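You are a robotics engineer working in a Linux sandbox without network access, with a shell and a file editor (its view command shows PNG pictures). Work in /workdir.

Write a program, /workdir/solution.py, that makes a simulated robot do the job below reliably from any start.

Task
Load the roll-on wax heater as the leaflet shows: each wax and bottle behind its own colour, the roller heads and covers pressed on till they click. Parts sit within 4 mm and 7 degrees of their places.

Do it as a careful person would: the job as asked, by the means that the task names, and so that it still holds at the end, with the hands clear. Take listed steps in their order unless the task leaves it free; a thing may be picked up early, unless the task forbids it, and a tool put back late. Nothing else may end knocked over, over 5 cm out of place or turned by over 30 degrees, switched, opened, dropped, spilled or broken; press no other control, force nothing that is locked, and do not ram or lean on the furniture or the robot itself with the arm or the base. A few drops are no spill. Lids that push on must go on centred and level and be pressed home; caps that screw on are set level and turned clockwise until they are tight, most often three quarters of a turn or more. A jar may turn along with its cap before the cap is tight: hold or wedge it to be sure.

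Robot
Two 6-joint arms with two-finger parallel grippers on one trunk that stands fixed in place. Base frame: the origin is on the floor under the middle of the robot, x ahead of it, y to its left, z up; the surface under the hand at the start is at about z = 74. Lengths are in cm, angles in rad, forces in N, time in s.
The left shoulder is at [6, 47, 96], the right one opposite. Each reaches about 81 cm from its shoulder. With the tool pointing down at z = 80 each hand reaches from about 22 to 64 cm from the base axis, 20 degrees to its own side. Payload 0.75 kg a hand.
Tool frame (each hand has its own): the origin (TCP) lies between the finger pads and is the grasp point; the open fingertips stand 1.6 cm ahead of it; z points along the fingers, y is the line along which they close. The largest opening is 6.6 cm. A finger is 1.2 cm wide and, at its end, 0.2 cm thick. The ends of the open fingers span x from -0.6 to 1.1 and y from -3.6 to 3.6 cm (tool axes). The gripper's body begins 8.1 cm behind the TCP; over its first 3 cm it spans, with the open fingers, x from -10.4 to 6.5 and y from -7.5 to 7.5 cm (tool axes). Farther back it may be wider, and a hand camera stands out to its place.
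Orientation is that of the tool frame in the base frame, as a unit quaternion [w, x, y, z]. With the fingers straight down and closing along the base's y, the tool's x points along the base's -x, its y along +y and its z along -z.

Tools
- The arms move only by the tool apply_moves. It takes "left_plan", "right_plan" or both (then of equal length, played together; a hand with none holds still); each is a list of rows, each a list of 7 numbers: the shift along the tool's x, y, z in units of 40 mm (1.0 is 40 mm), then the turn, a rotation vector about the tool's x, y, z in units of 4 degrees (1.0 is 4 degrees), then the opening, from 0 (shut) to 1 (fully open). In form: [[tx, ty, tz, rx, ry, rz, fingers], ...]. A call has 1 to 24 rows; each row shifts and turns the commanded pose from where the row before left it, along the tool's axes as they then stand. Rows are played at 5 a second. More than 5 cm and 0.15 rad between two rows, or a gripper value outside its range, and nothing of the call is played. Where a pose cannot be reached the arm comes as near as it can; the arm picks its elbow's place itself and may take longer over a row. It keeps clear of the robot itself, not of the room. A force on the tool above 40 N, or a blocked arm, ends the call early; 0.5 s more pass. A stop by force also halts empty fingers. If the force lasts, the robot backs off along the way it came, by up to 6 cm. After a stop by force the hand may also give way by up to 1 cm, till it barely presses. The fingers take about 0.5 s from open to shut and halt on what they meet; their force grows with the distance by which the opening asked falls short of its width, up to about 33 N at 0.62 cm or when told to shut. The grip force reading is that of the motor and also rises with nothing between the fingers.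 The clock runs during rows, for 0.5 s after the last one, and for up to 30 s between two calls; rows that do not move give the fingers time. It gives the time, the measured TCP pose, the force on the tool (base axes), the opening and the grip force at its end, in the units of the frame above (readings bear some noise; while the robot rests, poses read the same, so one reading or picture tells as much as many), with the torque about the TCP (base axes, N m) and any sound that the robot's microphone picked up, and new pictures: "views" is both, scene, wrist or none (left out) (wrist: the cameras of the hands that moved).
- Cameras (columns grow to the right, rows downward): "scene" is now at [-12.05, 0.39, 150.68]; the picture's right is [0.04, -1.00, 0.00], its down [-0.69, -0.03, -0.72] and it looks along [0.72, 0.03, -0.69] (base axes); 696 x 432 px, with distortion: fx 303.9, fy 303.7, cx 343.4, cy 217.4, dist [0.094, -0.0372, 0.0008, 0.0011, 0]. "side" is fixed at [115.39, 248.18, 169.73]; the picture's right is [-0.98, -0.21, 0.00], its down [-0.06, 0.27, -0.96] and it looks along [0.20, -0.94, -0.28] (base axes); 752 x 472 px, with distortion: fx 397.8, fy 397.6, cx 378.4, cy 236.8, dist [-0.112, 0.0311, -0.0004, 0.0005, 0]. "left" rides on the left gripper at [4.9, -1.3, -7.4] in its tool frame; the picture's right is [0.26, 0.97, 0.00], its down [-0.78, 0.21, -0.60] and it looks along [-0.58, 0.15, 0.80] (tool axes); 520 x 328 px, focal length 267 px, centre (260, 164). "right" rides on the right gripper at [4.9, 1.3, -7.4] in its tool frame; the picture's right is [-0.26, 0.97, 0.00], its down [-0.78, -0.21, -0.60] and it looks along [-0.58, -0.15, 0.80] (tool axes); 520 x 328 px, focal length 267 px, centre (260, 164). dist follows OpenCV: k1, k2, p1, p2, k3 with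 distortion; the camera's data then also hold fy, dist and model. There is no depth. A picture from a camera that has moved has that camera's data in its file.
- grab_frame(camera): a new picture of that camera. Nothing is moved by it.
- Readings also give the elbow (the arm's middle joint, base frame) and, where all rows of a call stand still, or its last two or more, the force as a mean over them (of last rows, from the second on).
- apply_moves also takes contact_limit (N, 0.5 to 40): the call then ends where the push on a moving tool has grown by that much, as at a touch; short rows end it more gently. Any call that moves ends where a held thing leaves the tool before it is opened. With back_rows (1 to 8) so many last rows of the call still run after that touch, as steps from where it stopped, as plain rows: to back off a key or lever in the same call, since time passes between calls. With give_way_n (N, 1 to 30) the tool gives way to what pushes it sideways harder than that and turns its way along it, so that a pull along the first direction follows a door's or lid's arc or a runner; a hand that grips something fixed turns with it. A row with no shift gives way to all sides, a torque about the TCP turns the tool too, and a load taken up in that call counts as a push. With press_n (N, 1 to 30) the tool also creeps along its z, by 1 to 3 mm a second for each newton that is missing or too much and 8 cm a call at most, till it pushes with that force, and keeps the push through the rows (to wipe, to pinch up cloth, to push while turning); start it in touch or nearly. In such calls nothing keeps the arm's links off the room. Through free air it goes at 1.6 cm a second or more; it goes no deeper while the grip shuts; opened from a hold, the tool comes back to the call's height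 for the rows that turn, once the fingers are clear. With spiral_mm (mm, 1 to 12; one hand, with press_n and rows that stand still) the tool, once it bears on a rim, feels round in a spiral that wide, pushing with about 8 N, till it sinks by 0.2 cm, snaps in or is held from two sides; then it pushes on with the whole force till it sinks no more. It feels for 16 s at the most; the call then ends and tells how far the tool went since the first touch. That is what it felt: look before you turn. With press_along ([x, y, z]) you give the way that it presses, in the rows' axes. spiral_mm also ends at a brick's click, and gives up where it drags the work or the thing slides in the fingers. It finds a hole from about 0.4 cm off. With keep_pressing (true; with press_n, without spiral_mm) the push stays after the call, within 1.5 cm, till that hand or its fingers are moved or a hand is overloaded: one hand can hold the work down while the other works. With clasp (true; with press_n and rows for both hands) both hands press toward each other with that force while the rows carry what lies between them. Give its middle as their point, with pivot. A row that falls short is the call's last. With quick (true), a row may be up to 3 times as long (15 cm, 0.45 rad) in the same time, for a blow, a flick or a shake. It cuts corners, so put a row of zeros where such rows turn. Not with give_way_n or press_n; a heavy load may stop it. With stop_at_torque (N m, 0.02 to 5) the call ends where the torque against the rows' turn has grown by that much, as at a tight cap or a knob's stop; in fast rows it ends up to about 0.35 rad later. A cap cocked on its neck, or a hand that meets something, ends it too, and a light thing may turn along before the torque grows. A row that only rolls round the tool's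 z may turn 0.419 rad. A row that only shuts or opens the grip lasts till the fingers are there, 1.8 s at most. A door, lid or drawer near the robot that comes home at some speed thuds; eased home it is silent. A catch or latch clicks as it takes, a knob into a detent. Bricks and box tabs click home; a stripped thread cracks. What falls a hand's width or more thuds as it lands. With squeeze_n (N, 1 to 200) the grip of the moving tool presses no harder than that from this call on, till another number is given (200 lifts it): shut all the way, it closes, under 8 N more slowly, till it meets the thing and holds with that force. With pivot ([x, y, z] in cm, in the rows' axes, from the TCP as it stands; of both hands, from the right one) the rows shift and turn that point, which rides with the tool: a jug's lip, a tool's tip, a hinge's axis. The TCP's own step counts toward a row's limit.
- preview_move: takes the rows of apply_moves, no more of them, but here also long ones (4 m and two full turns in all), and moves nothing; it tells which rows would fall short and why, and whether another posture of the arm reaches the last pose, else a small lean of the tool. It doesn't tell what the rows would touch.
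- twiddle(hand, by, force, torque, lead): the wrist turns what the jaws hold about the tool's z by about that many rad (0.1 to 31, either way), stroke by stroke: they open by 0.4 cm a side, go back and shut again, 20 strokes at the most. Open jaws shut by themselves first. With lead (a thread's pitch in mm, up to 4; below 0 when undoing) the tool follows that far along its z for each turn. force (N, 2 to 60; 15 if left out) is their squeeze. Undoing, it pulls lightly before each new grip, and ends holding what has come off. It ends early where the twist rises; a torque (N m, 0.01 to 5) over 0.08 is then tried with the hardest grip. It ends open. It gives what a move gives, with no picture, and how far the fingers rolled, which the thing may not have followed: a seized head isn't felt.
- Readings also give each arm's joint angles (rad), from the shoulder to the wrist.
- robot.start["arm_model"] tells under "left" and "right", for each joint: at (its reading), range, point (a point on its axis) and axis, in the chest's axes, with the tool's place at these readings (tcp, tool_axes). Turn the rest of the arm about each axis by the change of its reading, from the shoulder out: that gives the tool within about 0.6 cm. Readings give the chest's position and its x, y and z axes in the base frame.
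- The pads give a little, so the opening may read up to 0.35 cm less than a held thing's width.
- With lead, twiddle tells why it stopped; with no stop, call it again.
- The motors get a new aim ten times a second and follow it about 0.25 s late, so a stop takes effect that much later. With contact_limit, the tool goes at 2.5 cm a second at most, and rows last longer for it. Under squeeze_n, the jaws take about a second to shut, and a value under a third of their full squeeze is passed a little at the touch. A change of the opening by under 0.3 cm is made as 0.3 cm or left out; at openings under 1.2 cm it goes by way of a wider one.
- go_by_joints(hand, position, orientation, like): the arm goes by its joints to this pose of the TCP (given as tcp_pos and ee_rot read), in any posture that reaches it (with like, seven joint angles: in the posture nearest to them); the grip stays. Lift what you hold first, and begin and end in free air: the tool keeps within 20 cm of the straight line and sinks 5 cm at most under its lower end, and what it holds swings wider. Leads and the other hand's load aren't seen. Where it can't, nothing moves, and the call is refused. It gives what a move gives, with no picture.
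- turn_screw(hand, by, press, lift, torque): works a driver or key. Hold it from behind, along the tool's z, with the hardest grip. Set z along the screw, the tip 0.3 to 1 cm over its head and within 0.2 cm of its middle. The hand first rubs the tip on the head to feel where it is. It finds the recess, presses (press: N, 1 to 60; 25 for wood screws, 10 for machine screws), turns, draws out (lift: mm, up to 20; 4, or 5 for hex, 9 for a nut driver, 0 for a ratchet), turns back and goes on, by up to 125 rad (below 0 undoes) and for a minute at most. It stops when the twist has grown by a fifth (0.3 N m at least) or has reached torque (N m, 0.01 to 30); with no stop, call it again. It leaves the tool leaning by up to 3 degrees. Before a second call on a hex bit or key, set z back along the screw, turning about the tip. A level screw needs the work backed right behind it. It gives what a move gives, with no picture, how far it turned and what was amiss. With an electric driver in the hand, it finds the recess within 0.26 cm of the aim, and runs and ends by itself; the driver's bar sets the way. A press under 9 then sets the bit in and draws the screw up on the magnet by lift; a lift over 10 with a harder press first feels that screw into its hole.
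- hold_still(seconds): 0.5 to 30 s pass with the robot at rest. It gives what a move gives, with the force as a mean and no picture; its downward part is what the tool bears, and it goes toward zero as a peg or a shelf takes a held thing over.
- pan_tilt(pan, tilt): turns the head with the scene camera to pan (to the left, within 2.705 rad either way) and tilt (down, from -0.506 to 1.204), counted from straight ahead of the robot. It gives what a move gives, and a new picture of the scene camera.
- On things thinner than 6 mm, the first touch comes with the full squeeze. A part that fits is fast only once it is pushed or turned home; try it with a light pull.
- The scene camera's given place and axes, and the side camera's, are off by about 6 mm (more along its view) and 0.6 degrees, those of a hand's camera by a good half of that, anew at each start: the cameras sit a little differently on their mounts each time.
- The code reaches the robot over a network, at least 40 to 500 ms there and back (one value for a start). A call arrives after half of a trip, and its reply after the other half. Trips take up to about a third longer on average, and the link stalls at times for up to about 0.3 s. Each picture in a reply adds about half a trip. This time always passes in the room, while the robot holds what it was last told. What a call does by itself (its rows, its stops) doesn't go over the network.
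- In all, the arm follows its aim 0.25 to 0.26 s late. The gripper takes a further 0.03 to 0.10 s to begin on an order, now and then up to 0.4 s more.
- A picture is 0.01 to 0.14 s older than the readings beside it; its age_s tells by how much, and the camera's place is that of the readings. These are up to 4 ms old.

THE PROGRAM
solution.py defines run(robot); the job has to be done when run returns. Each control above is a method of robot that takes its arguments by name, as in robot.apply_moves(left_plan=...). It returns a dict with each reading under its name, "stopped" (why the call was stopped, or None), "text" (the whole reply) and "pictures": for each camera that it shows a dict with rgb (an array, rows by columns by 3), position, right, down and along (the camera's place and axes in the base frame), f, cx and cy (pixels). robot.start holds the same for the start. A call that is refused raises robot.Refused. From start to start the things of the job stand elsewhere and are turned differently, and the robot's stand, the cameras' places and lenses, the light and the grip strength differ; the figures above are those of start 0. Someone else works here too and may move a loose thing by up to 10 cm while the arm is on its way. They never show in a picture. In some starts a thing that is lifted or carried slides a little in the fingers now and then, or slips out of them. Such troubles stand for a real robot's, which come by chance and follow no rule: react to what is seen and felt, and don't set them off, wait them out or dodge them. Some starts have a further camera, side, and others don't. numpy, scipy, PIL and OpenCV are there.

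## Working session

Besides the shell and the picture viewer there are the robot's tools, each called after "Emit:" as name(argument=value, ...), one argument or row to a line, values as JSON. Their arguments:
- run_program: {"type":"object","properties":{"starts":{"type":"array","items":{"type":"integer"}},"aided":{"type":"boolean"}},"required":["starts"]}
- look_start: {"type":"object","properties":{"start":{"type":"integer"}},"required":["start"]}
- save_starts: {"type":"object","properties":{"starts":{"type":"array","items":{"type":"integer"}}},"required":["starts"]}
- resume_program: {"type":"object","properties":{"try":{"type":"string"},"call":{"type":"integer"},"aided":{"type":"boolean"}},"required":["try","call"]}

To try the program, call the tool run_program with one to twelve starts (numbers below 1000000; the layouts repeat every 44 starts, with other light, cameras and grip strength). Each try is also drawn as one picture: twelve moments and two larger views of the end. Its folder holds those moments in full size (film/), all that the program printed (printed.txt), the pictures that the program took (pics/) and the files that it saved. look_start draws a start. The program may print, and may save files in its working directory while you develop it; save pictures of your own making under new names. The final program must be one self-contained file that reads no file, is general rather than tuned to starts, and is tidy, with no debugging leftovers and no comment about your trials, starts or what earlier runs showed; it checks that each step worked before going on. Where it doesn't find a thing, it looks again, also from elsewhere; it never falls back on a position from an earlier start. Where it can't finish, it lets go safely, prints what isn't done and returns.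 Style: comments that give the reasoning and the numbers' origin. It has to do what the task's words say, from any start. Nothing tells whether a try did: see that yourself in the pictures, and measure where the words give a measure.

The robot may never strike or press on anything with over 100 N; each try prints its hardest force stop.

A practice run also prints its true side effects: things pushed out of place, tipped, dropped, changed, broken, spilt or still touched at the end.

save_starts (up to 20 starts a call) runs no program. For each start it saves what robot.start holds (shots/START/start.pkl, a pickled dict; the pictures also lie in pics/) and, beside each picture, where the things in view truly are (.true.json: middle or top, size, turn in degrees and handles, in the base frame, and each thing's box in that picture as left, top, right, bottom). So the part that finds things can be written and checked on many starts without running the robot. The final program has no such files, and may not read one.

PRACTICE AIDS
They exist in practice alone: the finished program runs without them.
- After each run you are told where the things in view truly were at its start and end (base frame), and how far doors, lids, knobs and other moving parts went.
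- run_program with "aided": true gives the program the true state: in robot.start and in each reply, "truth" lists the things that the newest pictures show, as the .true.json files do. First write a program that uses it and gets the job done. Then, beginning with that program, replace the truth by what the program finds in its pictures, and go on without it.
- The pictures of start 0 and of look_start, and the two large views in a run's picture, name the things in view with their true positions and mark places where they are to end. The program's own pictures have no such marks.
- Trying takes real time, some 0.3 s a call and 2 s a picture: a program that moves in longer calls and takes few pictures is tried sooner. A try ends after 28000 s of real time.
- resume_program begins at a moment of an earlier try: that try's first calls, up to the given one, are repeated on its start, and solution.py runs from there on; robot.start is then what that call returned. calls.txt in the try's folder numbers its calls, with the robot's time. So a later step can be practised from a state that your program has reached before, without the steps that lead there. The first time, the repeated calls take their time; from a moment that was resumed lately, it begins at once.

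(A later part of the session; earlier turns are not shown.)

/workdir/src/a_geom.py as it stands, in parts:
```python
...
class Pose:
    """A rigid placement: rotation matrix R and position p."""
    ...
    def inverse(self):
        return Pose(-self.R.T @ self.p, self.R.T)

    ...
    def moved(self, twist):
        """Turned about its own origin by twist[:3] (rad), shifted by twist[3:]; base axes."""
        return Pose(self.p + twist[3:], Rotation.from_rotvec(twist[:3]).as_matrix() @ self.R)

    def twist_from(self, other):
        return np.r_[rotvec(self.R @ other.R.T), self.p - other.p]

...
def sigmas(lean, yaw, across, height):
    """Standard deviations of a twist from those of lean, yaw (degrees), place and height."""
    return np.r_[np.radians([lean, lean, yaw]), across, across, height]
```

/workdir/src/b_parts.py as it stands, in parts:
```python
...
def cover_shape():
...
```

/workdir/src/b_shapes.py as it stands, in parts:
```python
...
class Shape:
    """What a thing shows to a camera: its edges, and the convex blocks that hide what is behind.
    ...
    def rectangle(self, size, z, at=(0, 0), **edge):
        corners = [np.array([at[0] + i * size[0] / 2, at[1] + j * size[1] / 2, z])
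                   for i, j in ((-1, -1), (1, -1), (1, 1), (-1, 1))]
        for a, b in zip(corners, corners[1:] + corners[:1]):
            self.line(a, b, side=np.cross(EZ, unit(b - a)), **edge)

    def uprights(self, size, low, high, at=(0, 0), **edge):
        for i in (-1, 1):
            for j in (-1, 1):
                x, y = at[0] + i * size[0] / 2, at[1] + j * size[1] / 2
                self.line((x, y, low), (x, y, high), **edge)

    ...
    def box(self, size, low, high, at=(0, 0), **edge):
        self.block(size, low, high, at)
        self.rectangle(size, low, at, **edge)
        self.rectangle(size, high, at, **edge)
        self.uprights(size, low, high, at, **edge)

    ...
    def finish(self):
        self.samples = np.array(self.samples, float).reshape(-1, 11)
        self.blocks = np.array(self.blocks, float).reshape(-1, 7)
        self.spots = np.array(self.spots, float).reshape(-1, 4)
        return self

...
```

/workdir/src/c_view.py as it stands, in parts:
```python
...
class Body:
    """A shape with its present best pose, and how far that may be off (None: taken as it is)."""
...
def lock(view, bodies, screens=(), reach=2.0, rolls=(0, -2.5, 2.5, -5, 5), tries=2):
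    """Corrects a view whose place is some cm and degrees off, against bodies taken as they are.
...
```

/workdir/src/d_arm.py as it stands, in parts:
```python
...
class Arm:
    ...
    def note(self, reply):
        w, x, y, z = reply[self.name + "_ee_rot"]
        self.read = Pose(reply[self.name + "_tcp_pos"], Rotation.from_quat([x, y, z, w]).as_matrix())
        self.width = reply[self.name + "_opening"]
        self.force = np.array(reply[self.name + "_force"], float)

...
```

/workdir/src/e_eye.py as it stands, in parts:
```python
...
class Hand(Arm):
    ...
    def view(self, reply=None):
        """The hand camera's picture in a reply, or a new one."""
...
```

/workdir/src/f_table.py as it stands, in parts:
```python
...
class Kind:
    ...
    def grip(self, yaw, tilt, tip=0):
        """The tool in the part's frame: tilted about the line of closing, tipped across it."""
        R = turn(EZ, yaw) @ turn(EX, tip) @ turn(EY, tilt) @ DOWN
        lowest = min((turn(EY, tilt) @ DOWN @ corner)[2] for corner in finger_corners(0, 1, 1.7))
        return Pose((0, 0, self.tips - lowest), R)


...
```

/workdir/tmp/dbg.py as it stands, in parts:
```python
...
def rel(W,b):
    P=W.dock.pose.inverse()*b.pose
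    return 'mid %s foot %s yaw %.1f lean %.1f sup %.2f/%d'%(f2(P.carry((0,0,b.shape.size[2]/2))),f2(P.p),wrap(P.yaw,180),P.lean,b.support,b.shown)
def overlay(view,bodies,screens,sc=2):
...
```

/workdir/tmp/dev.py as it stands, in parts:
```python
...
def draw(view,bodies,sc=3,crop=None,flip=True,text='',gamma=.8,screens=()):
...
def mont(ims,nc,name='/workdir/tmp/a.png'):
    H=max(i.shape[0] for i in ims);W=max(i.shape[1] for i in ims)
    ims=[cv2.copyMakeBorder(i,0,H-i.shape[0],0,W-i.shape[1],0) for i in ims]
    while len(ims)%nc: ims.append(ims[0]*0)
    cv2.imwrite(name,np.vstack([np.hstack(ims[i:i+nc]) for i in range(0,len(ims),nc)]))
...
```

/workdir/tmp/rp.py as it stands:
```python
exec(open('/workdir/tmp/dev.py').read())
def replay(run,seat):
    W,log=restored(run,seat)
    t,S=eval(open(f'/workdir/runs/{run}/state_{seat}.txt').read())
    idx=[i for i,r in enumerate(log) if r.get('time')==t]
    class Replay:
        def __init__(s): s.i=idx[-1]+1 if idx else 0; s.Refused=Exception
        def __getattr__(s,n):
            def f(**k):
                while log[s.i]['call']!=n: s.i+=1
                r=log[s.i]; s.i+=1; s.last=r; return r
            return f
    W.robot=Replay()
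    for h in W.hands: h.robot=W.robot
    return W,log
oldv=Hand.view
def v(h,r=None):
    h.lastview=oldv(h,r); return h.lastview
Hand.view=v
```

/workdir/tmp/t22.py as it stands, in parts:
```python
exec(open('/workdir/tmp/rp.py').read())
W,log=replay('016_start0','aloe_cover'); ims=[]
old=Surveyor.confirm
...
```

View /workdir/tmp/a.png

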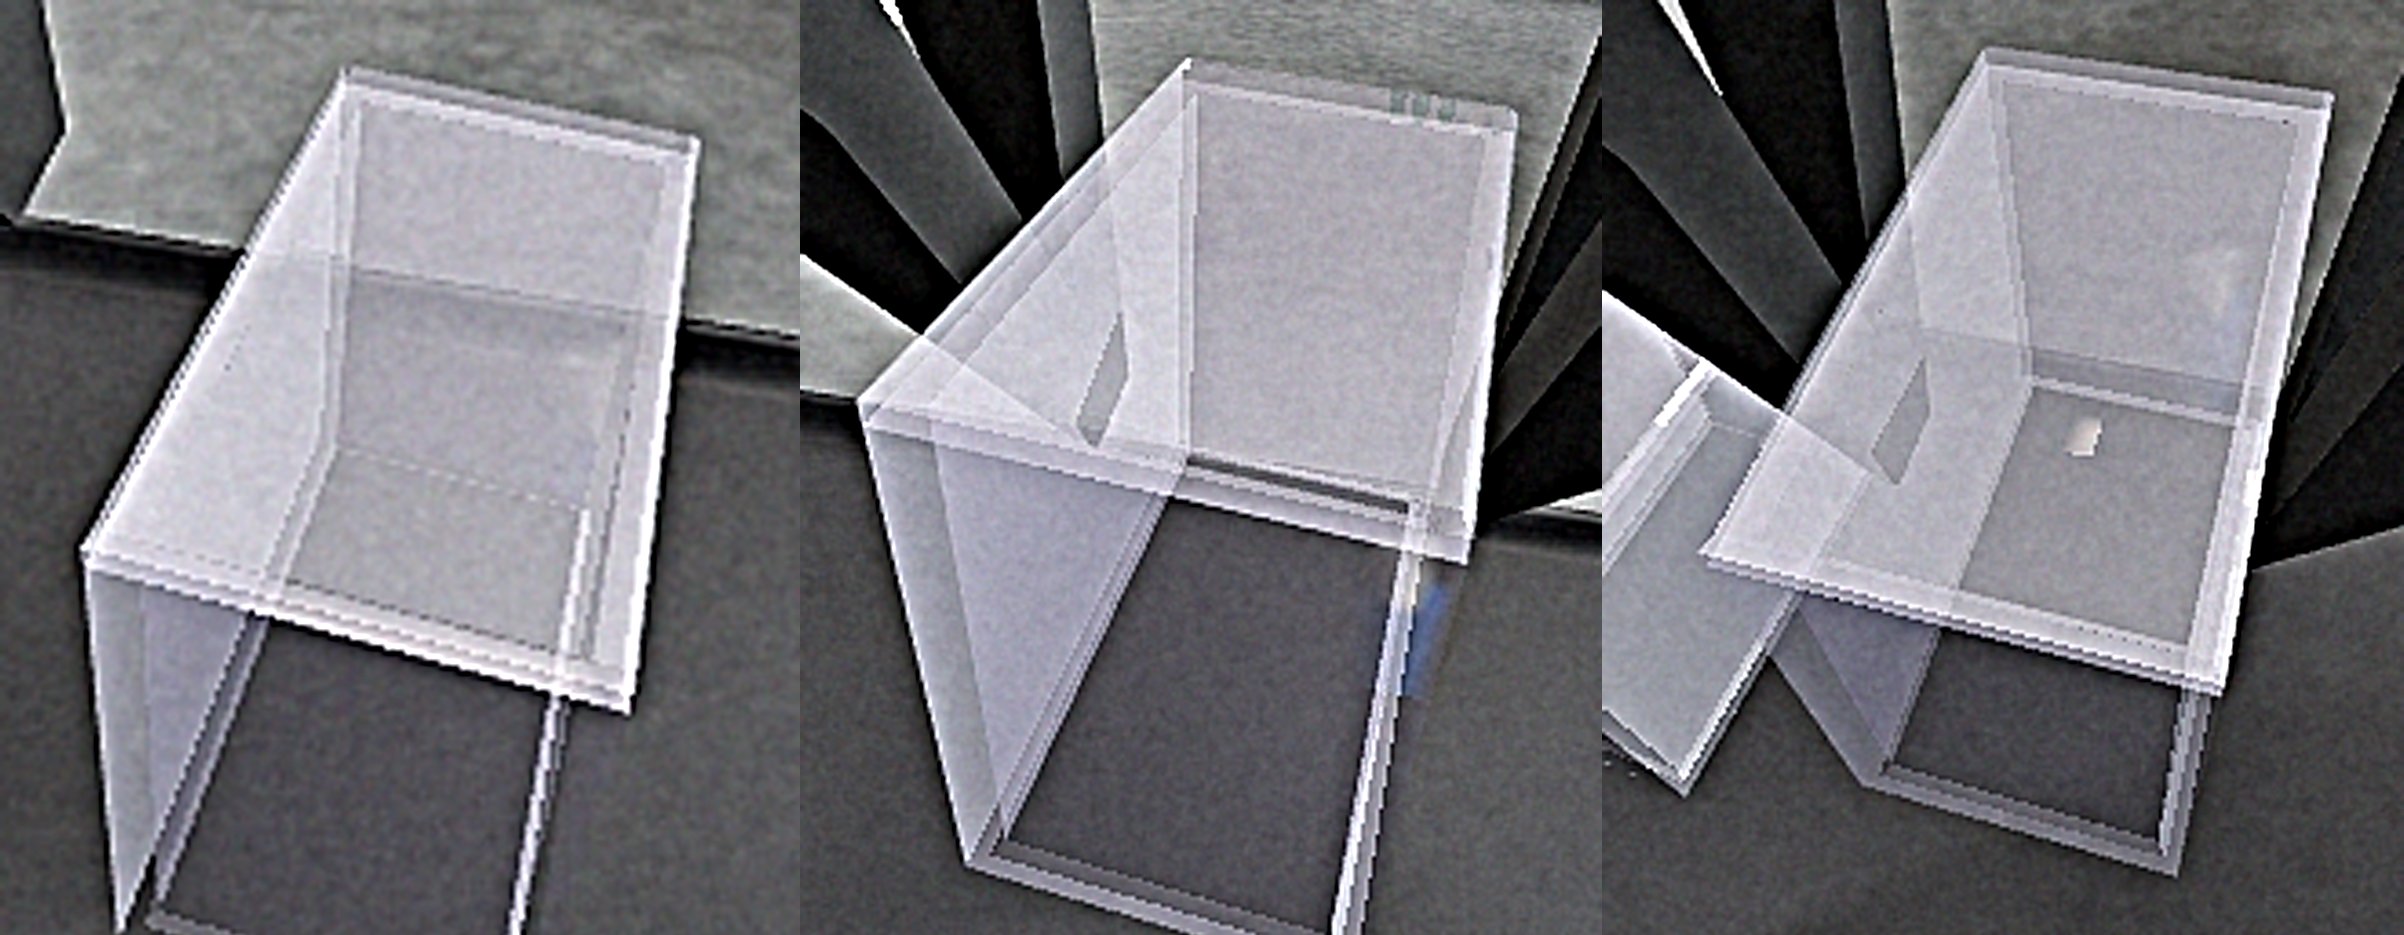

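```bash
cd /workdir && cat > tmp/t23.py <<'E'
exec(open('/workdir/tmp/rp.py').read())
W,log=replay('016_start0','honey_cover'); H=W.hands[0]; kind=W.seats[9].kind
def model(v):
    s = Shape((6.4, 3.8, 5.85), clear=True, spacing=.4 if v else .6)
    w=v.get('w',.2)
    if not v or v.get('block',1): s.box((6.4, 3.8), 0, 5.85)
    else: s.rectangle((6.4,3.8),0); s.rectangle((6.4,3.8),5.85); s.uprights((6.4,3.8),0,5.85)
    if v.get('top'): s.rectangle((6.4-2*w,3.8-2*w),5.85,weight=v['top'])
    if v.get('under'): s.rectangle((6.4,3.8),5.85-w,weight=v['under'])
    if v.get('foot'): s.rectangle((6.4-2*w,3.8-2*w),0,weight=v['foot'])
    if v.get('up'): s.uprights((6.4-2*w,3.8-2*w),0,5.65,weight=v['up'])
    s.spots=list(map(tuple,cover_shape().spots))
    return s.finish()
sets=[((180,0),(6,10,14)),((180,0),(29,32,36,38)),((180,-18),(58,61))]
rng=np.random.default_rng(0); ims=[]
VAR=[{},dict(top=.6),dict(top=.6,under=.6),dict(block=0),dict(block=0,top=.6,foot=.8),dict(block=0,top=.6,foot=.8,under=.5,up=.5),dict(block=0,top=.6,foot=.8,w=.15),dict(block=0,top=.6,foot=.8,w=.25)]
for v in VAR:
    S=model(v); print(v)
    for (yaw,tilt),ks in sets:
        nom=kind.grip(yaw,tilt).inverse(); out=[]; sup=[]; rng=np.random.default_rng(0)
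        for k in ks:
            j=max(i for i in range(k) if 'time' in log[i]); H.note(log[j]); view=H.view(log[k-1]); view.frame=view.prior=Pose(); view.spread=sigmas(1.5,1.5,.2,.2)
            for r in range(3):
                t=copy.copy(view); b=Body(S,nom.moved(rng.normal(size=6)*sigmas(1,1,.1,.1)*(r>0)))
                sup.append(lock(t,[b],reach=1.0,rolls=[0])); h=t.frame.inverse()*b.pose; out.append(h.twist_from(nom)*[57.3,57.3,57.3,10,10,10])
                if r==0 and k in (6,14,32,58) and v is VAR[int(sys.argv[1])]: ims.append(draw(t,[b],3,crop=(130,60,220,258)))
        out=np.array(out); print('   mean',out.mean(0),'sd',out.std(0),'sup %.2f'%np.mean(sup))
mont(ims,4)
E
python3 tmp/t23.py 4
```

```text
Traceback (most recent call last):
  File "/workdir/tmp/t23.py", line 2, in <module>
    W,log=replay('016_start0','honey_cover'); H=W.hands[0]; kind=W.seats[9].kind
          ~~~~~~^^^^^^^^^^^^^^^^^^^^^^^^^^^^
  File "<string>", line 3, in replay
  File "<string>", line 52, in restored
IndexError: list index out of range
```

```bash
cd /workdir && ls -la . src tmp runs && wc -l src/*.py && cat build.sh
```

```text
.:
total 172
drwxr-xr-x 10 agent agent   4096 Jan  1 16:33 .
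drwxr-xr-x 22 root  root    4096 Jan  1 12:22 ..
drwxr-xr-x  2 agent agent   4096 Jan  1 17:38 __pycache__
-rwxr-xr-x  1 agent agent    204 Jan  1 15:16 build.sh
drwxr-xr-x  2 agent agent   4096 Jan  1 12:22 pics
drwxr-xr-x 25 agent agent   4096 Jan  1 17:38 runs
drwxr-xr-x 42 agent agent   4096 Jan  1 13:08 shots
-rw-r--r--  1 agent agent 128421 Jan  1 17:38 solution.py
drwxr-xr-x  2 agent agent   4096 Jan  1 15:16 src
drwxr-xr-x  2 agent agent   4096 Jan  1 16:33 src_bak_1610
drwxr-xr-x  3 agent agent   4096 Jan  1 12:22 start0
drwxr-xr-x  2 agent agent   4096 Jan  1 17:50 tmp

runs:
total 100
drwxr-xr-x 25 agent agent 4096 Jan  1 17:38 .
drwxr-xr-x 10 agent agent 4096 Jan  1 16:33 ..
drwxr-xr-x  4 agent agent 4096 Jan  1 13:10 003_start0
drwxr-xr-x  4 agent agent 4096 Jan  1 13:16 004_start0
drwxr-xr-x  4 agent agent 4096 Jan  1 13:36 005_start0
drwxr-xr-x  4 agent agent 4096 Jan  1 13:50 006_start0
drwxr-xr-x  4 agent agent 4096 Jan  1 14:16 007_start0
drwxr-xr-x  4 agent agent 4096 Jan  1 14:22 008_start1
drwxr-xr-x  4 agent agent 4096 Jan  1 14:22 008_start11
drwxr-xr-x  4 agent agent 4096 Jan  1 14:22 008_start14
drwxr-xr-x  4 agent agent 4096 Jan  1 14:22 008_start20
drwxr-xr-x  4 agent agent 4096 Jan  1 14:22 008_start3
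drwxr-xr-x  4 agent agent 4096 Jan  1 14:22 008_start30
drwxr-xr-x  4 agent agent 4096 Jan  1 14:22 008_start32
drwxr-xr-x  4 agent agent 4096 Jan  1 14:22 008_start34
drwxr-xr-x  4 agent agent 4096 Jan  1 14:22 008_start5
drwxr-xr-x  4 agent agent 4096 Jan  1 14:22 008_start8
drwxr-xr-x  4 agent agent 4096 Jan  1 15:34 009_start0
drwxr-xr-x  4 agent agent 4096 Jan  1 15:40 010_start0
drwxr-xr-x  4 agent agent 4096 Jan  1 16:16 011_start0
drwxr-xr-x  4 agent agent 4096 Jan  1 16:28 012_start0
drwxr-xr-x  4 agent agent 4096 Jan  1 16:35 013_start0
drwxr-xr-x  4 agent agent 4096 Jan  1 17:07 014_start0
drwxr-xr-x  4 agent agent 4096 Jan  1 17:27 015_start0
drwxr-xr-x  4 agent agent 4096 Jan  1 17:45 016_start0

src:
total 108
drwxr-xr-x  2 agent agent  4096 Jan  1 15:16 .
drwxr-xr-x 10 agent agent  4096 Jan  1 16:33 ..
-rw-r--r--  1 agent agent  2062 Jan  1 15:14 a_geom.py
-rw-r--r--  1 agent agent  5587 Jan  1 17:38 b_parts.py
-rw-r--r--  1 agent agent  6758 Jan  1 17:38 b_shapes.py
-rw-r--r--  1 agent agent  4070 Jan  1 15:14 c_seek.py
-rw-r--r--  1 agent agent 18205 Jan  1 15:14 c_view.py
-rw-r--r--  1 agent agent  9814 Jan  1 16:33 d_arm.py
-rw-r--r--  1 agent agent  2849 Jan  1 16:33 e_eye.py
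-rw-r--r--  1 agent agent  5843 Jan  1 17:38 f_table.py
-rw-r--r--  1 agent agent  5461 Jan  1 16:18 g_survey.py
-rw-r--r--  1 agent agent  5552 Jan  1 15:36 h_dock.py
-rw-r--r--  1 agent agent 14609 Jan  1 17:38 i_load.py

tmp:
total 7024
drwxr-xr-x  2 agent agent    4096 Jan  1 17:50 .
drwxr-xr-x 10 agent agent    4096 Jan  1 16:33 ..
-rw-r--r--  1 agent agent 2814309 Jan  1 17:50 a.png
-rw-r--r--  1 agent agent  936283 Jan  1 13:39 b.png
-rw-r--r--  1 agent agent     951 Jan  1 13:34 cal.py
-rw-r--r--  1 agent agent    5880 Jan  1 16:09 dbg.py
-rw-r--r--  1 agent agent  150558 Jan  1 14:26 det1.pkl
-rw-r--r--  1 agent agent  153329 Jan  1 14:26 det14.pkl
-rw-r--r--  1 agent agent    2898 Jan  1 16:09 dev.py
-rw-r--r--  1 agent agent     638 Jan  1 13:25 fing.py
-rw-r--r--  1 agent agent    1337 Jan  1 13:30 fing2.py
-rw-r--r--  1 agent agent     953 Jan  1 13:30 fing3.py
-rw-r--r--  1 agent agent    1201 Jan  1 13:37 kin.py
-rw-r--r--  1 agent agent    2706 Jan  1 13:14 lib0.py
-rw-r--r--  1 agent agent 2903237 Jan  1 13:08 m.png
-rw-r--r--  1 agent agent    6447 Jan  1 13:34 models.py
-rw-r--r--  1 agent agent     369 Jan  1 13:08 mont.py
-rw-r--r--  1 agent agent     553 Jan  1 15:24 o1
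-rw-r--r--  1 agent agent     600 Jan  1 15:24 o2
-rw-r--r--  1 agent agent    2130 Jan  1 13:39 plat.py
-rw-r--r--  1 agent agent    3111 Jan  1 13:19 rect.py
-rw-r--r--  1 agent agent     387 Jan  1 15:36 res.py
-rw-r--r--  1 agent agent     653 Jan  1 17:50 rp.py
-rw-r--r--  1 agent agent     831 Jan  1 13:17 show.py
-rw-r--r--  1 agent agent     941 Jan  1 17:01 spy.py
-rw-r--r--  1 agent agent    1126 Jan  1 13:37 stiff.py
-rw-r--r--  1 agent agent     814 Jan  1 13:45 t1.py
-rw-r--r--  1 agent agent     452 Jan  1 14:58 t10.py
-rw-r--r--  1 agent agent     421 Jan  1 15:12 t11.py
-rw-r--r--  1 agent agent    1941 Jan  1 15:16 t12.py
-rw-r--r--  1 agent agent     564 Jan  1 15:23 t13.py
-rw-r--r--  1 agent agent     453 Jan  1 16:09 t14.py
-rw-r--r--  1 agent agent     919 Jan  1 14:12 t2.py
-rw-r--r--  1 agent agent    1009 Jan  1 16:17 t20.py
-rw-r--r--  1 agent agent    1260 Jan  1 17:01 t21.py
-rw-r--r--  1 agent agent     463 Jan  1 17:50 t22.py
-rw-r--r--  1 agent agent    1894 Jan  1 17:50 t23.py
-rw-r--r--  1 agent agent    1301 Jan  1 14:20 t3.py
-rw-r--r--  1 agent agent     277 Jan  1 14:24 t4.py
-rw-r--r--  1 agent agent     495 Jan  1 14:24 t5.py
-rw-r--r--  1 agent agent    1323 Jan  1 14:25 t6.py
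-rw-r--r--  1 agent agent     739 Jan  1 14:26 t7.py
-rw-r--r--  1 agent agent    2093 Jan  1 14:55 t8.py
-rw-r--r--  1 agent agent     734 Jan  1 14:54 t9.py
-rw-r--r--  1 agent agent    3466 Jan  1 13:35 tw.pkl
-rw-r--r--  1 agent agent    3708 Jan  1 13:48 x2.py
-rw-r--r--  1 agent agent    2314 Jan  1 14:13 x3.py
-rw-r--r--  1 agent agent     448 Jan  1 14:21 x4.py
-rw-r--r--  1 agent agent   40790 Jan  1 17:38 x5.py
   72 src/a_geom.py
  143 src/b_parts.py
  133 src/b_shapes.py
   80 src/c_seek.py
  344 src/c_view.py
  186 src/d_arm.py
   54 src/e_eye.py
  117 src/f_table.py
  105 src/g_survey.py
  105 src/h_dock.py
  263 src/i_load.py
 1602 total
#!/bin/bash
# usage: build.sh extra files...
cd /workdir; cat src/a_geom.py src/b_shapes.py src/b_parts.py src/c_view.py src/c_seek.py src/[d-i]_*.py "$@" > solution.py; python3 -m py_compile solution.py
```

```bash
cd /workdir && cat src/a_geom.py src/b_shapes.py src/b_parts.py
```

```text
import copy
import itertools
from collections import Counter
from functools import cached_property, lru_cache

import cv2
import numpy as np
from scipy.spatial.transform import Rotation

# ---------------------------------------------------------------- geometry
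# Lengths are cm and angles degrees unless a name or comment says otherwise.
EX, EY, EZ = np.eye(3)


def unit(v):
    return v / np.maximum(np.linalg.norm(v, axis=-1, keepdims=True), 1e-12)


def turn(axis, degrees):
    return Rotation.from_rotvec(np.radians(degrees) * unit(np.asarray(axis, float))).as_matrix()


def rotvec(R):
    return Rotation.from_matrix(R).as_rotvec()


def wrap(degrees, period=360.0):
    return (degrees + period / 2) % period - period / 2


class Pose:
    """A rigid placement: rotation matrix R and position p."""

    def __init__(self, p=(0, 0, 0), R=np.eye(3)):
        self.p, self.R = np.array(p, float), np.array(R, float)

    def __mul__(self, other):
        return Pose(self.p + self.R @ other.p, self.R @ other.R)

    def inverse(self):
        return Pose(-self.R.T @ self.p, self.R.T)

    def carry(self, points):
        return np.asarray(points, float) @ self.R.T + self.p

    def shifted(self, shift):
        return Pose(self.p + shift, self.R)

    def moved(self, twist):
        """Turned about its own origin by twist[:3] (rad), shifted by twist[3:]; base axes."""
        return Pose(self.p + twist[3:], Rotation.from_rotvec(twist[:3]).as_matrix() @ self.R)

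    def twist_from(self, other):
        return np.r_[rotvec(self.R @ other.R.T), self.p - other.p]

    @property
    def yaw(self):
        return np.degrees(np.arctan2(self.R[1, 0], self.R[0, 0]))

    @property
    def lean(self):
        return np.degrees(np.arccos(np.clip(self.R[2, 2], -1, 1)))


def standing(x, y, z, yaw):
    return Pose((x, y, z), turn(EZ, yaw))


def sigmas(lean, yaw, across, height):
    """Standard deviations of a twist from those of lean, yaw (degrees), place and height."""
    return np.r_[np.radians([lean, lean, yaw]), across, across, height]


# ------------------------------------------------------------------ shapes
COLOURS = ("blue", "honey", "rose", "aloe", "purple", "pale", "dull", "lilac")


class Shape:
    """What a thing shows to a camera: its edges, and the convex blocks that hide what is behind.

    The origin is the middle of the foot, x runs along the length and z is up. Each edge sample
    has a direction and a contrast: +1 where the side given by `side` is the brighter one, -1
    where it is the darker one, 0 where that depends on light and background."""

    def __init__(self, size, clear=False, hand=False, spacing=0.6):
        self.samples, self.blocks, self.rods, self.spots = [], [], [], []
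        self.size, self.clear, self.hand, self.spacing = np.array(size, float), clear, hand, spacing
        self.round = size[0] == size[1]

    def line(self, a, b, side=(0, 0, 0), contrast=0, weight=1.0, margin=0.25):
        a, b = np.array(a, float), np.array(b, float)
        length = np.linalg.norm(b - a)
        count = max(1, int(round((length - 2 * margin) / self.spacing)))
        for s in margin + (np.arange(count) + 0.5) / count * (length - 2 * margin):
            self.samples.append(np.r_[a + (b - a) * s / length, (b - a) / length, side, contrast, weight])

    def rectangle(self, size, z, at=(0, 0), **edge):
        corners = [np.array([at[0] + i * size[0] / 2, at[1] + j * size[1] / 2, z])
                   for i, j in ((-1, -1), (1, -1), (1, 1), (-1, 1))]
        for a, b in zip(corners, corners[1:] + corners[:1]):
            self.line(a, b, side=np.cross(EZ, unit(b - a)), **edge)

    def uprights(self, size, low, high, at=(0, 0), **edge):
        for i in (-1, 1):
            for j in (-1, 1):
                x, y = at[0] + i * size[0] / 2, at[1] + j * size[1] / 2
                self.line((x, y, low), (x, y, high), **edge)

    def circle(self, radius, z, at=(0, 0), side=None, contrast=0, weight=1.0):
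        for a in np.linspace(0, 2 * np.pi, int(2 * np.pi * radius / self.spacing), endpoint=False):
            out = np.array([np.cos(a), np.sin(a), 0])
            self.samples.append(np.r_[(*at, z) + radius * out, np.cross(EZ, out), side or -out, contrast, weight])

    def block(self, size, low, high, at=(0, 0)):
        self.blocks.append((at[0], at[1], size[0] / 2, size[1] / 2, low, high, False))

    def rod(self, a, b, radius):
        self.rods.append((np.array(a, float), np.array(b, float), radius))

    def cylinder(self, radius, low, high, at=(0, 0)):
        self.rod((*at, low), (*at, high), radius)
        self.blocks.append((at[0], at[1], radius, radius, low, high, True))

    def paint(self, colour, xs, ys, zs):
        """Marks a grid of points on the surface as having this colour."""
        self.spots += [(x, y, z, COLOURS.index(colour)) for x in xs for y in ys for z in zs]

    def box(self, size, low, high, at=(0, 0), **edge):
        self.block(size, low, high, at)
        self.rectangle(size, low, at, **edge)
        self.rectangle(size, high, at, **edge)
        self.uprights(size, low, high, at, **edge)

    def walls(self, outer, inner, low, high, at=(0, 0)):
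        for s in (-1, 1):
            self.block(((outer[0] - inner[0]) / 2, outer[1]), low, high,
                       (at[0] + s * (outer[0] + inner[0]) / 4, at[1]))
            self.block((outer[0], (outer[1] - inner[1]) / 2), low, high,
                       (at[0], at[1] + s * (outer[1] + inner[1]) / 4))

    def finish(self):
        self.samples = np.array(self.samples, float).reshape(-1, 11)
        self.blocks = np.array(self.blocks, float).reshape(-1, 7)
        self.spots = np.array(self.spots, float).reshape(-1, 4)
        return self

    @cached_property
    def hull(self):
        """Points along the edges of the blocks, at most 1.5 cm apart."""
        points = []
        for x, y, half_x, half_y, low, high, is_round in self.blocks:
            half = np.array([half_x, half_y, (high - low) / 2])
            lattice = np.array(list(itertools.product(*(np.linspace(-1, 1, 2 + int(h / 0.75)) for h in half))))
            lattice = lattice[(np.abs(lattice) == 1).sum(1) >= 2]
            if is_round:
                lattice[:, :2] = unit(lattice[:, :2])
            points.append(lattice * half + (x, y, (low + high) / 2))
        return np.vstack(points)

    def distance(self, points):
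        """From the nearest of these points (own axes) to the nearest block."""
        b = self.blocks
        flat = np.abs(points[:, None, :2] - b[:, :2])
        level = np.where(b[:, 6], np.maximum(np.linalg.norm(flat, axis=2) - b[:, 2], 0),
                         np.linalg.norm(np.maximum(flat - b[:, 2:4], 0), axis=2))
        height = np.maximum(np.maximum(b[:, 4] - points[:, 2:], points[:, 2:] - b[:, 5]), 0)
        return np.hypot(level, height).min()

    def edges(self, eye):
        """The edge samples, with the outlines of round parts as seen from `eye` (own axes)."""
        rows = [self.samples]
        for a, b, radius in self.rods:
            axis = unit(b - a)
            towards = eye - a - axis * (axis @ (eye - a))
            cos = min(radius / max(np.linalg.norm(towards), 1e-6), 1)
            steps = np.arange(0.4, np.linalg.norm(b - a) - 0.3, self.spacing)[:, None]
            for s in (-1, 1):
                out = cos * unit(towards) + s * np.sqrt(1 - cos ** 2) * np.cross(axis, unit(towards))
                rows.append(np.c_[a + radius * out + steps * axis,
                                  np.tile(np.r_[axis, -out, 0, 1], (len(steps), 1))])
        return np.vstack(rows)

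    def hides(self, eye, points):
        """Which points lie behind a block as seen from `eye` (all in own axes).

        The blocks count 0.3 mm smaller, so that a point on a near edge is not hidden by them."""
        hidden = np.zeros(len(points), bool)
        if not len(self.blocks) or not len(points):
            return hidden
        b = self.blocks
        ray = points - eye
        ray = np.where(np.abs(ray) < 1e-9, 1e-9, ray)[:, None]
        low = np.c_[b[:, :2] - b[:, 2:4], b[:, 4]] + 0.03
        high = np.c_[b[:, :2] + b[:, 2:4], b[:, 5]] - 0.03
        t0, t1 = (low - eye) / ray, (high - eye) / ray
        enter, leave = np.minimum(t0, t1).max(2), np.maximum(t0, t1).min(2)
        for k in np.flatnonzero(b[:, 6]):
            d, o = ray[:, 0, :2], eye[:2] - b[k, :2]
            a, mid = (d * d).sum(1), -d @ o
            square = mid ** 2 - a * (o @ o - (b[k, 2] - 0.03) ** 2)
            root = np.sqrt(np.maximum(square, 0))
            enter[:, k] = np.maximum(enter[:, k], (mid - root) / a)
            leave[:, k] = np.where(square > 0, np.minimum(leave[:, k], (mid + root) / a), -1)
        return ((enter < leave) & (enter < 1) & (leave > 0)).any(1)



# ------------------------------------------------------------------- parts
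# All sizes were measured by fitting these models to close pictures from the hand cameras.
TABLE, TRAY = 74.0, 74.4
AREA = np.array([[19, -58, 70], [76, 60, 80]])
WAXES = ("honey", "rose", "aloe")
PLATE, RIM, FLOOR = 1.35, 3.35, 0.55
SOCKETS = {"honey": (-8.0, 0.76), "rose": (0.0, 0.76), "aloe": (8.0, 0.76)}
RINGS = {"blue": (-14.6, 0.76), "purple": (14.6, 0.76)}


def dock_shape():
    s = Shape((34.5, 9.8, RIM))
    s.block((34.2, 9.5), 0, PLATE - 0.1)
    s.rectangle((34.4, 9.7), PLATE - 0.1, contrast=1, weight=0.3, margin=0.8)
    outer, inner, chamfer = (7.57, 4.92), (6.56, 3.97), (6.96, 4.25)
    for colour, at in SOCKETS.items():
        s.walls(outer, inner, PLATE, RIM - 0.25, at)
        s.walls(outer, chamfer, PLATE, RIM, at)
        s.rectangle(outer, PLATE, at, contrast=-1)
        s.rectangle(outer, RIM, at, weight=0.7)
        s.uprights(outer, PLATE, RIM, at, weight=0.7)
        s.rectangle(inner, PLATE, at, contrast=1)
        s.rectangle(chamfer, RIM, at, weight=0.3)
        s.rectangle((6.57, 2.18), PLATE, (at[0], -3.2), margin=0.4)
        s.paint(colour, at[0] + np.linspace(-2.8, 2.8, 5), (-4.0, -2.4), [PLATE])
    for colour, at in RINGS.items():
        s.cylinder(2.03, PLATE, RIM, at)
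        s.circle(2.03, PLATE, at, contrast=-1)
        s.circle(2.03, RIM, at, weight=0.7)
        s.rectangle((3.56, 2.18), PLATE, (at[0], -3.2), margin=0.4)
        s.paint(colour, at[0] + np.array([-1.4, -1.2, 1.2, 1.4]), (-3.8, -2.6), [PLATE])
    return s.finish()


def piece_shape():
    s = Shape((6.4, 3.8, 8.5))
    s.box((6.4, 3.8), 0, 7.8)
    s.box((5.8, 3.16), 7.8, 8.5, weight=0.7)
    s.rectangle((5.5, 2.86), 8.5, weight=0.3)
    for y in (-1.9, 1.9):
        for k in (-1, 1):
            s.line((k * 0.89, y, 4.9), (k * 0.89, y, 5.9), side=(k, 0, 0), contrast=1, margin=0)
    s.paint("purple", (-2.4, 2.4), (-1.9, 1.9), (2.6, 4.8, 7))
    s.paint("purple", (-3.2, 3.2), (-1, 1), (2.6, 4.8, 7))
    return s.finish()


def cartridge_shape(colour):
    s = Shape((5.0, 2.4, 10.6))
    s.box((5.0, 2.4), 0, 9.8)
    s.box((4.2, 1.56), 9.8, 10.42, weight=0.5)
    s.rectangle((4.09, 1.24), 10.6, weight=0.5)
    s.block((4.09, 1.24), 10.42, 10.6)
    for y in (-1.2, 1.2):
        for k, z in ((-1, 2.6), (1, 7.45)):
            s.line((k * 2.03, y, 2.6), (k * 2.03, y, 7.45), side=(-k, 0, 0), contrast=1)
            s.line((-2.03, y, z), (2.03, y, z), side=(0, 0, -k), contrast=1)
    s.paint(colour, (-1.8, 0, 1.8), (-1.2, 1.2), (0.7, 8, 9.3))
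    s.paint(colour, (-2.5, 2.5), (-0.6, 0.6), (1, 5, 9))
    s.paint(colour, (-1.5, 0, 1.5), [0], [10.6])
    return s.finish()


def head_shape():
    s = Shape((5.0, 2.4, 2.8))
    s.box((5.0, 2.4), 0, 1.38)
    s.rod((-2.2, 0, 2.14), (2.2, 0, 2.14), 0.66)
    s.block((4.6, 0.9), 1.38, 2.6)
    for x in (-2.5, 2.5):
        s.block((0.25, 1.38), 1.38, 2.68, (x * 0.95, 0))
        s.line((x, -0.69, 2.68), (x, 0.69, 2.68))
        for y in (-0.69, 0.69):
            s.line((x, y, 1.38), (x, y, 2.68))
    s.paint("pale", (-1.8, 0, 1.8), (-1.2, 1.2), [0.7])
    s.paint("pale", (-1.8, 0, 1.8), [0], [2.7])
    s.paint("dull", (-3.4, 3.4), (-0.8, 0.8), [0.6])
    s.paint("dull", (-1.2, 1.2), (-2.2, 2.2), [0])
    return s.finish()


def cover_shape():
    s = Shape((6.4, 3.8, 5.85), clear=True)
    s.box((6.4, 3.8), 0, 5.85)
    s.paint("lilac", (-2.4, 0, 2.4), (-1.2, 1.2), [5.85])
    s.paint("lilac", (-2.4, 2.4), (-1.9, 1.9), (1, 4))
    s.paint("lilac", (-3.2, 3.2), [0], (1, 4))
    return s.finish()


def bottle_shape(colour):
    s = Shape((3.2, 3.2, 9.45))
    s.cylinder(1.62, 0, 6.6)
    s.block((2, 2), 6.6, 7.5)
    s.cylinder(1.15, 7.5, 9.4)
    for z in (7.5, 9.4):
        s.circle(1.15, z)
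    for z, side in ((1.35, 1), (1.95, -1)):
        s.circle(1.62, z, side=(0, 0, side), contrast=1)
    s.circle(1.52, 0.05, weight=0.5)
    s.paint(colour, (-1.62, 1.62), [0], (2.5, 4, 6))
    s.paint(colour, [0], (-1.62, 1.62), (2.5, 4, 6))
    s.paint("pale", (-0.5, 0.5), (-0.5, 0.5), [9.4])
    return s.finish()


def finger_corners(width, side, z):
    """The section of a finger at the tool's z: it is a wedge that widens toward the hand."""
    back = 1.7 - z
    return [(x, side * (width / 2 + y), z)
            for x in (-0.35 - 0.2 * back, 1.05 + 0.25 * back) for y in (0, 0.25 + 0.22 * back)]


def block_shape(size):
    s = Shape(size)
    s.block(size[:2], 0, size[2])
    return s.finish()


@lru_cache
def gripper_shape(width):
    """The hand as blocks: fingers in steps, their rail, the brackets across it, the motor."""
    s = Shape((21, 15, -20), hand=True)
    for side in (-1, 1):
        for low, high in ((0.2, 1.7), (-1.5, 0.2), (-3.5, -1.5), (-5.7, -3.5), (-8.1, -5.7)):
            corners = np.array(finger_corners(width, side, low))[:, :2]
            s.block(np.ptp(corners, axis=0), low, high, corners.mean(0))
    s.block((6.4, 15), -11.1, -8.1)
    s.block((16.9, 5.4), -12.5, -8.1, (-1.95, 0))
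    s.block((7.5, 7.5), -20, -11.1)
    return s.finish()


def finger_outline():
    """The edges of the open fingers as their own camera sees them against a lighter ground."""
    s = Shape((0, 0, 0), spacing=0.25)
    for k in (-1, 1):
        near, far = (0.96, k * 3.22, 1.41), (-0.23, k * 3.33, 1.71)
        s.line(near, far, side=(0, k, 0), contrast=-1, margin=0.1)
        s.line(far, (-1.09, k * 3.33, -3.5), side=(0, k, 0), contrast=-1, margin=0.1)
        s.line(near, (2.31, k * 4.67, -3.95), side=(-1, 0, 0), contrast=-1, margin=0.1)
    return s.finish()
```

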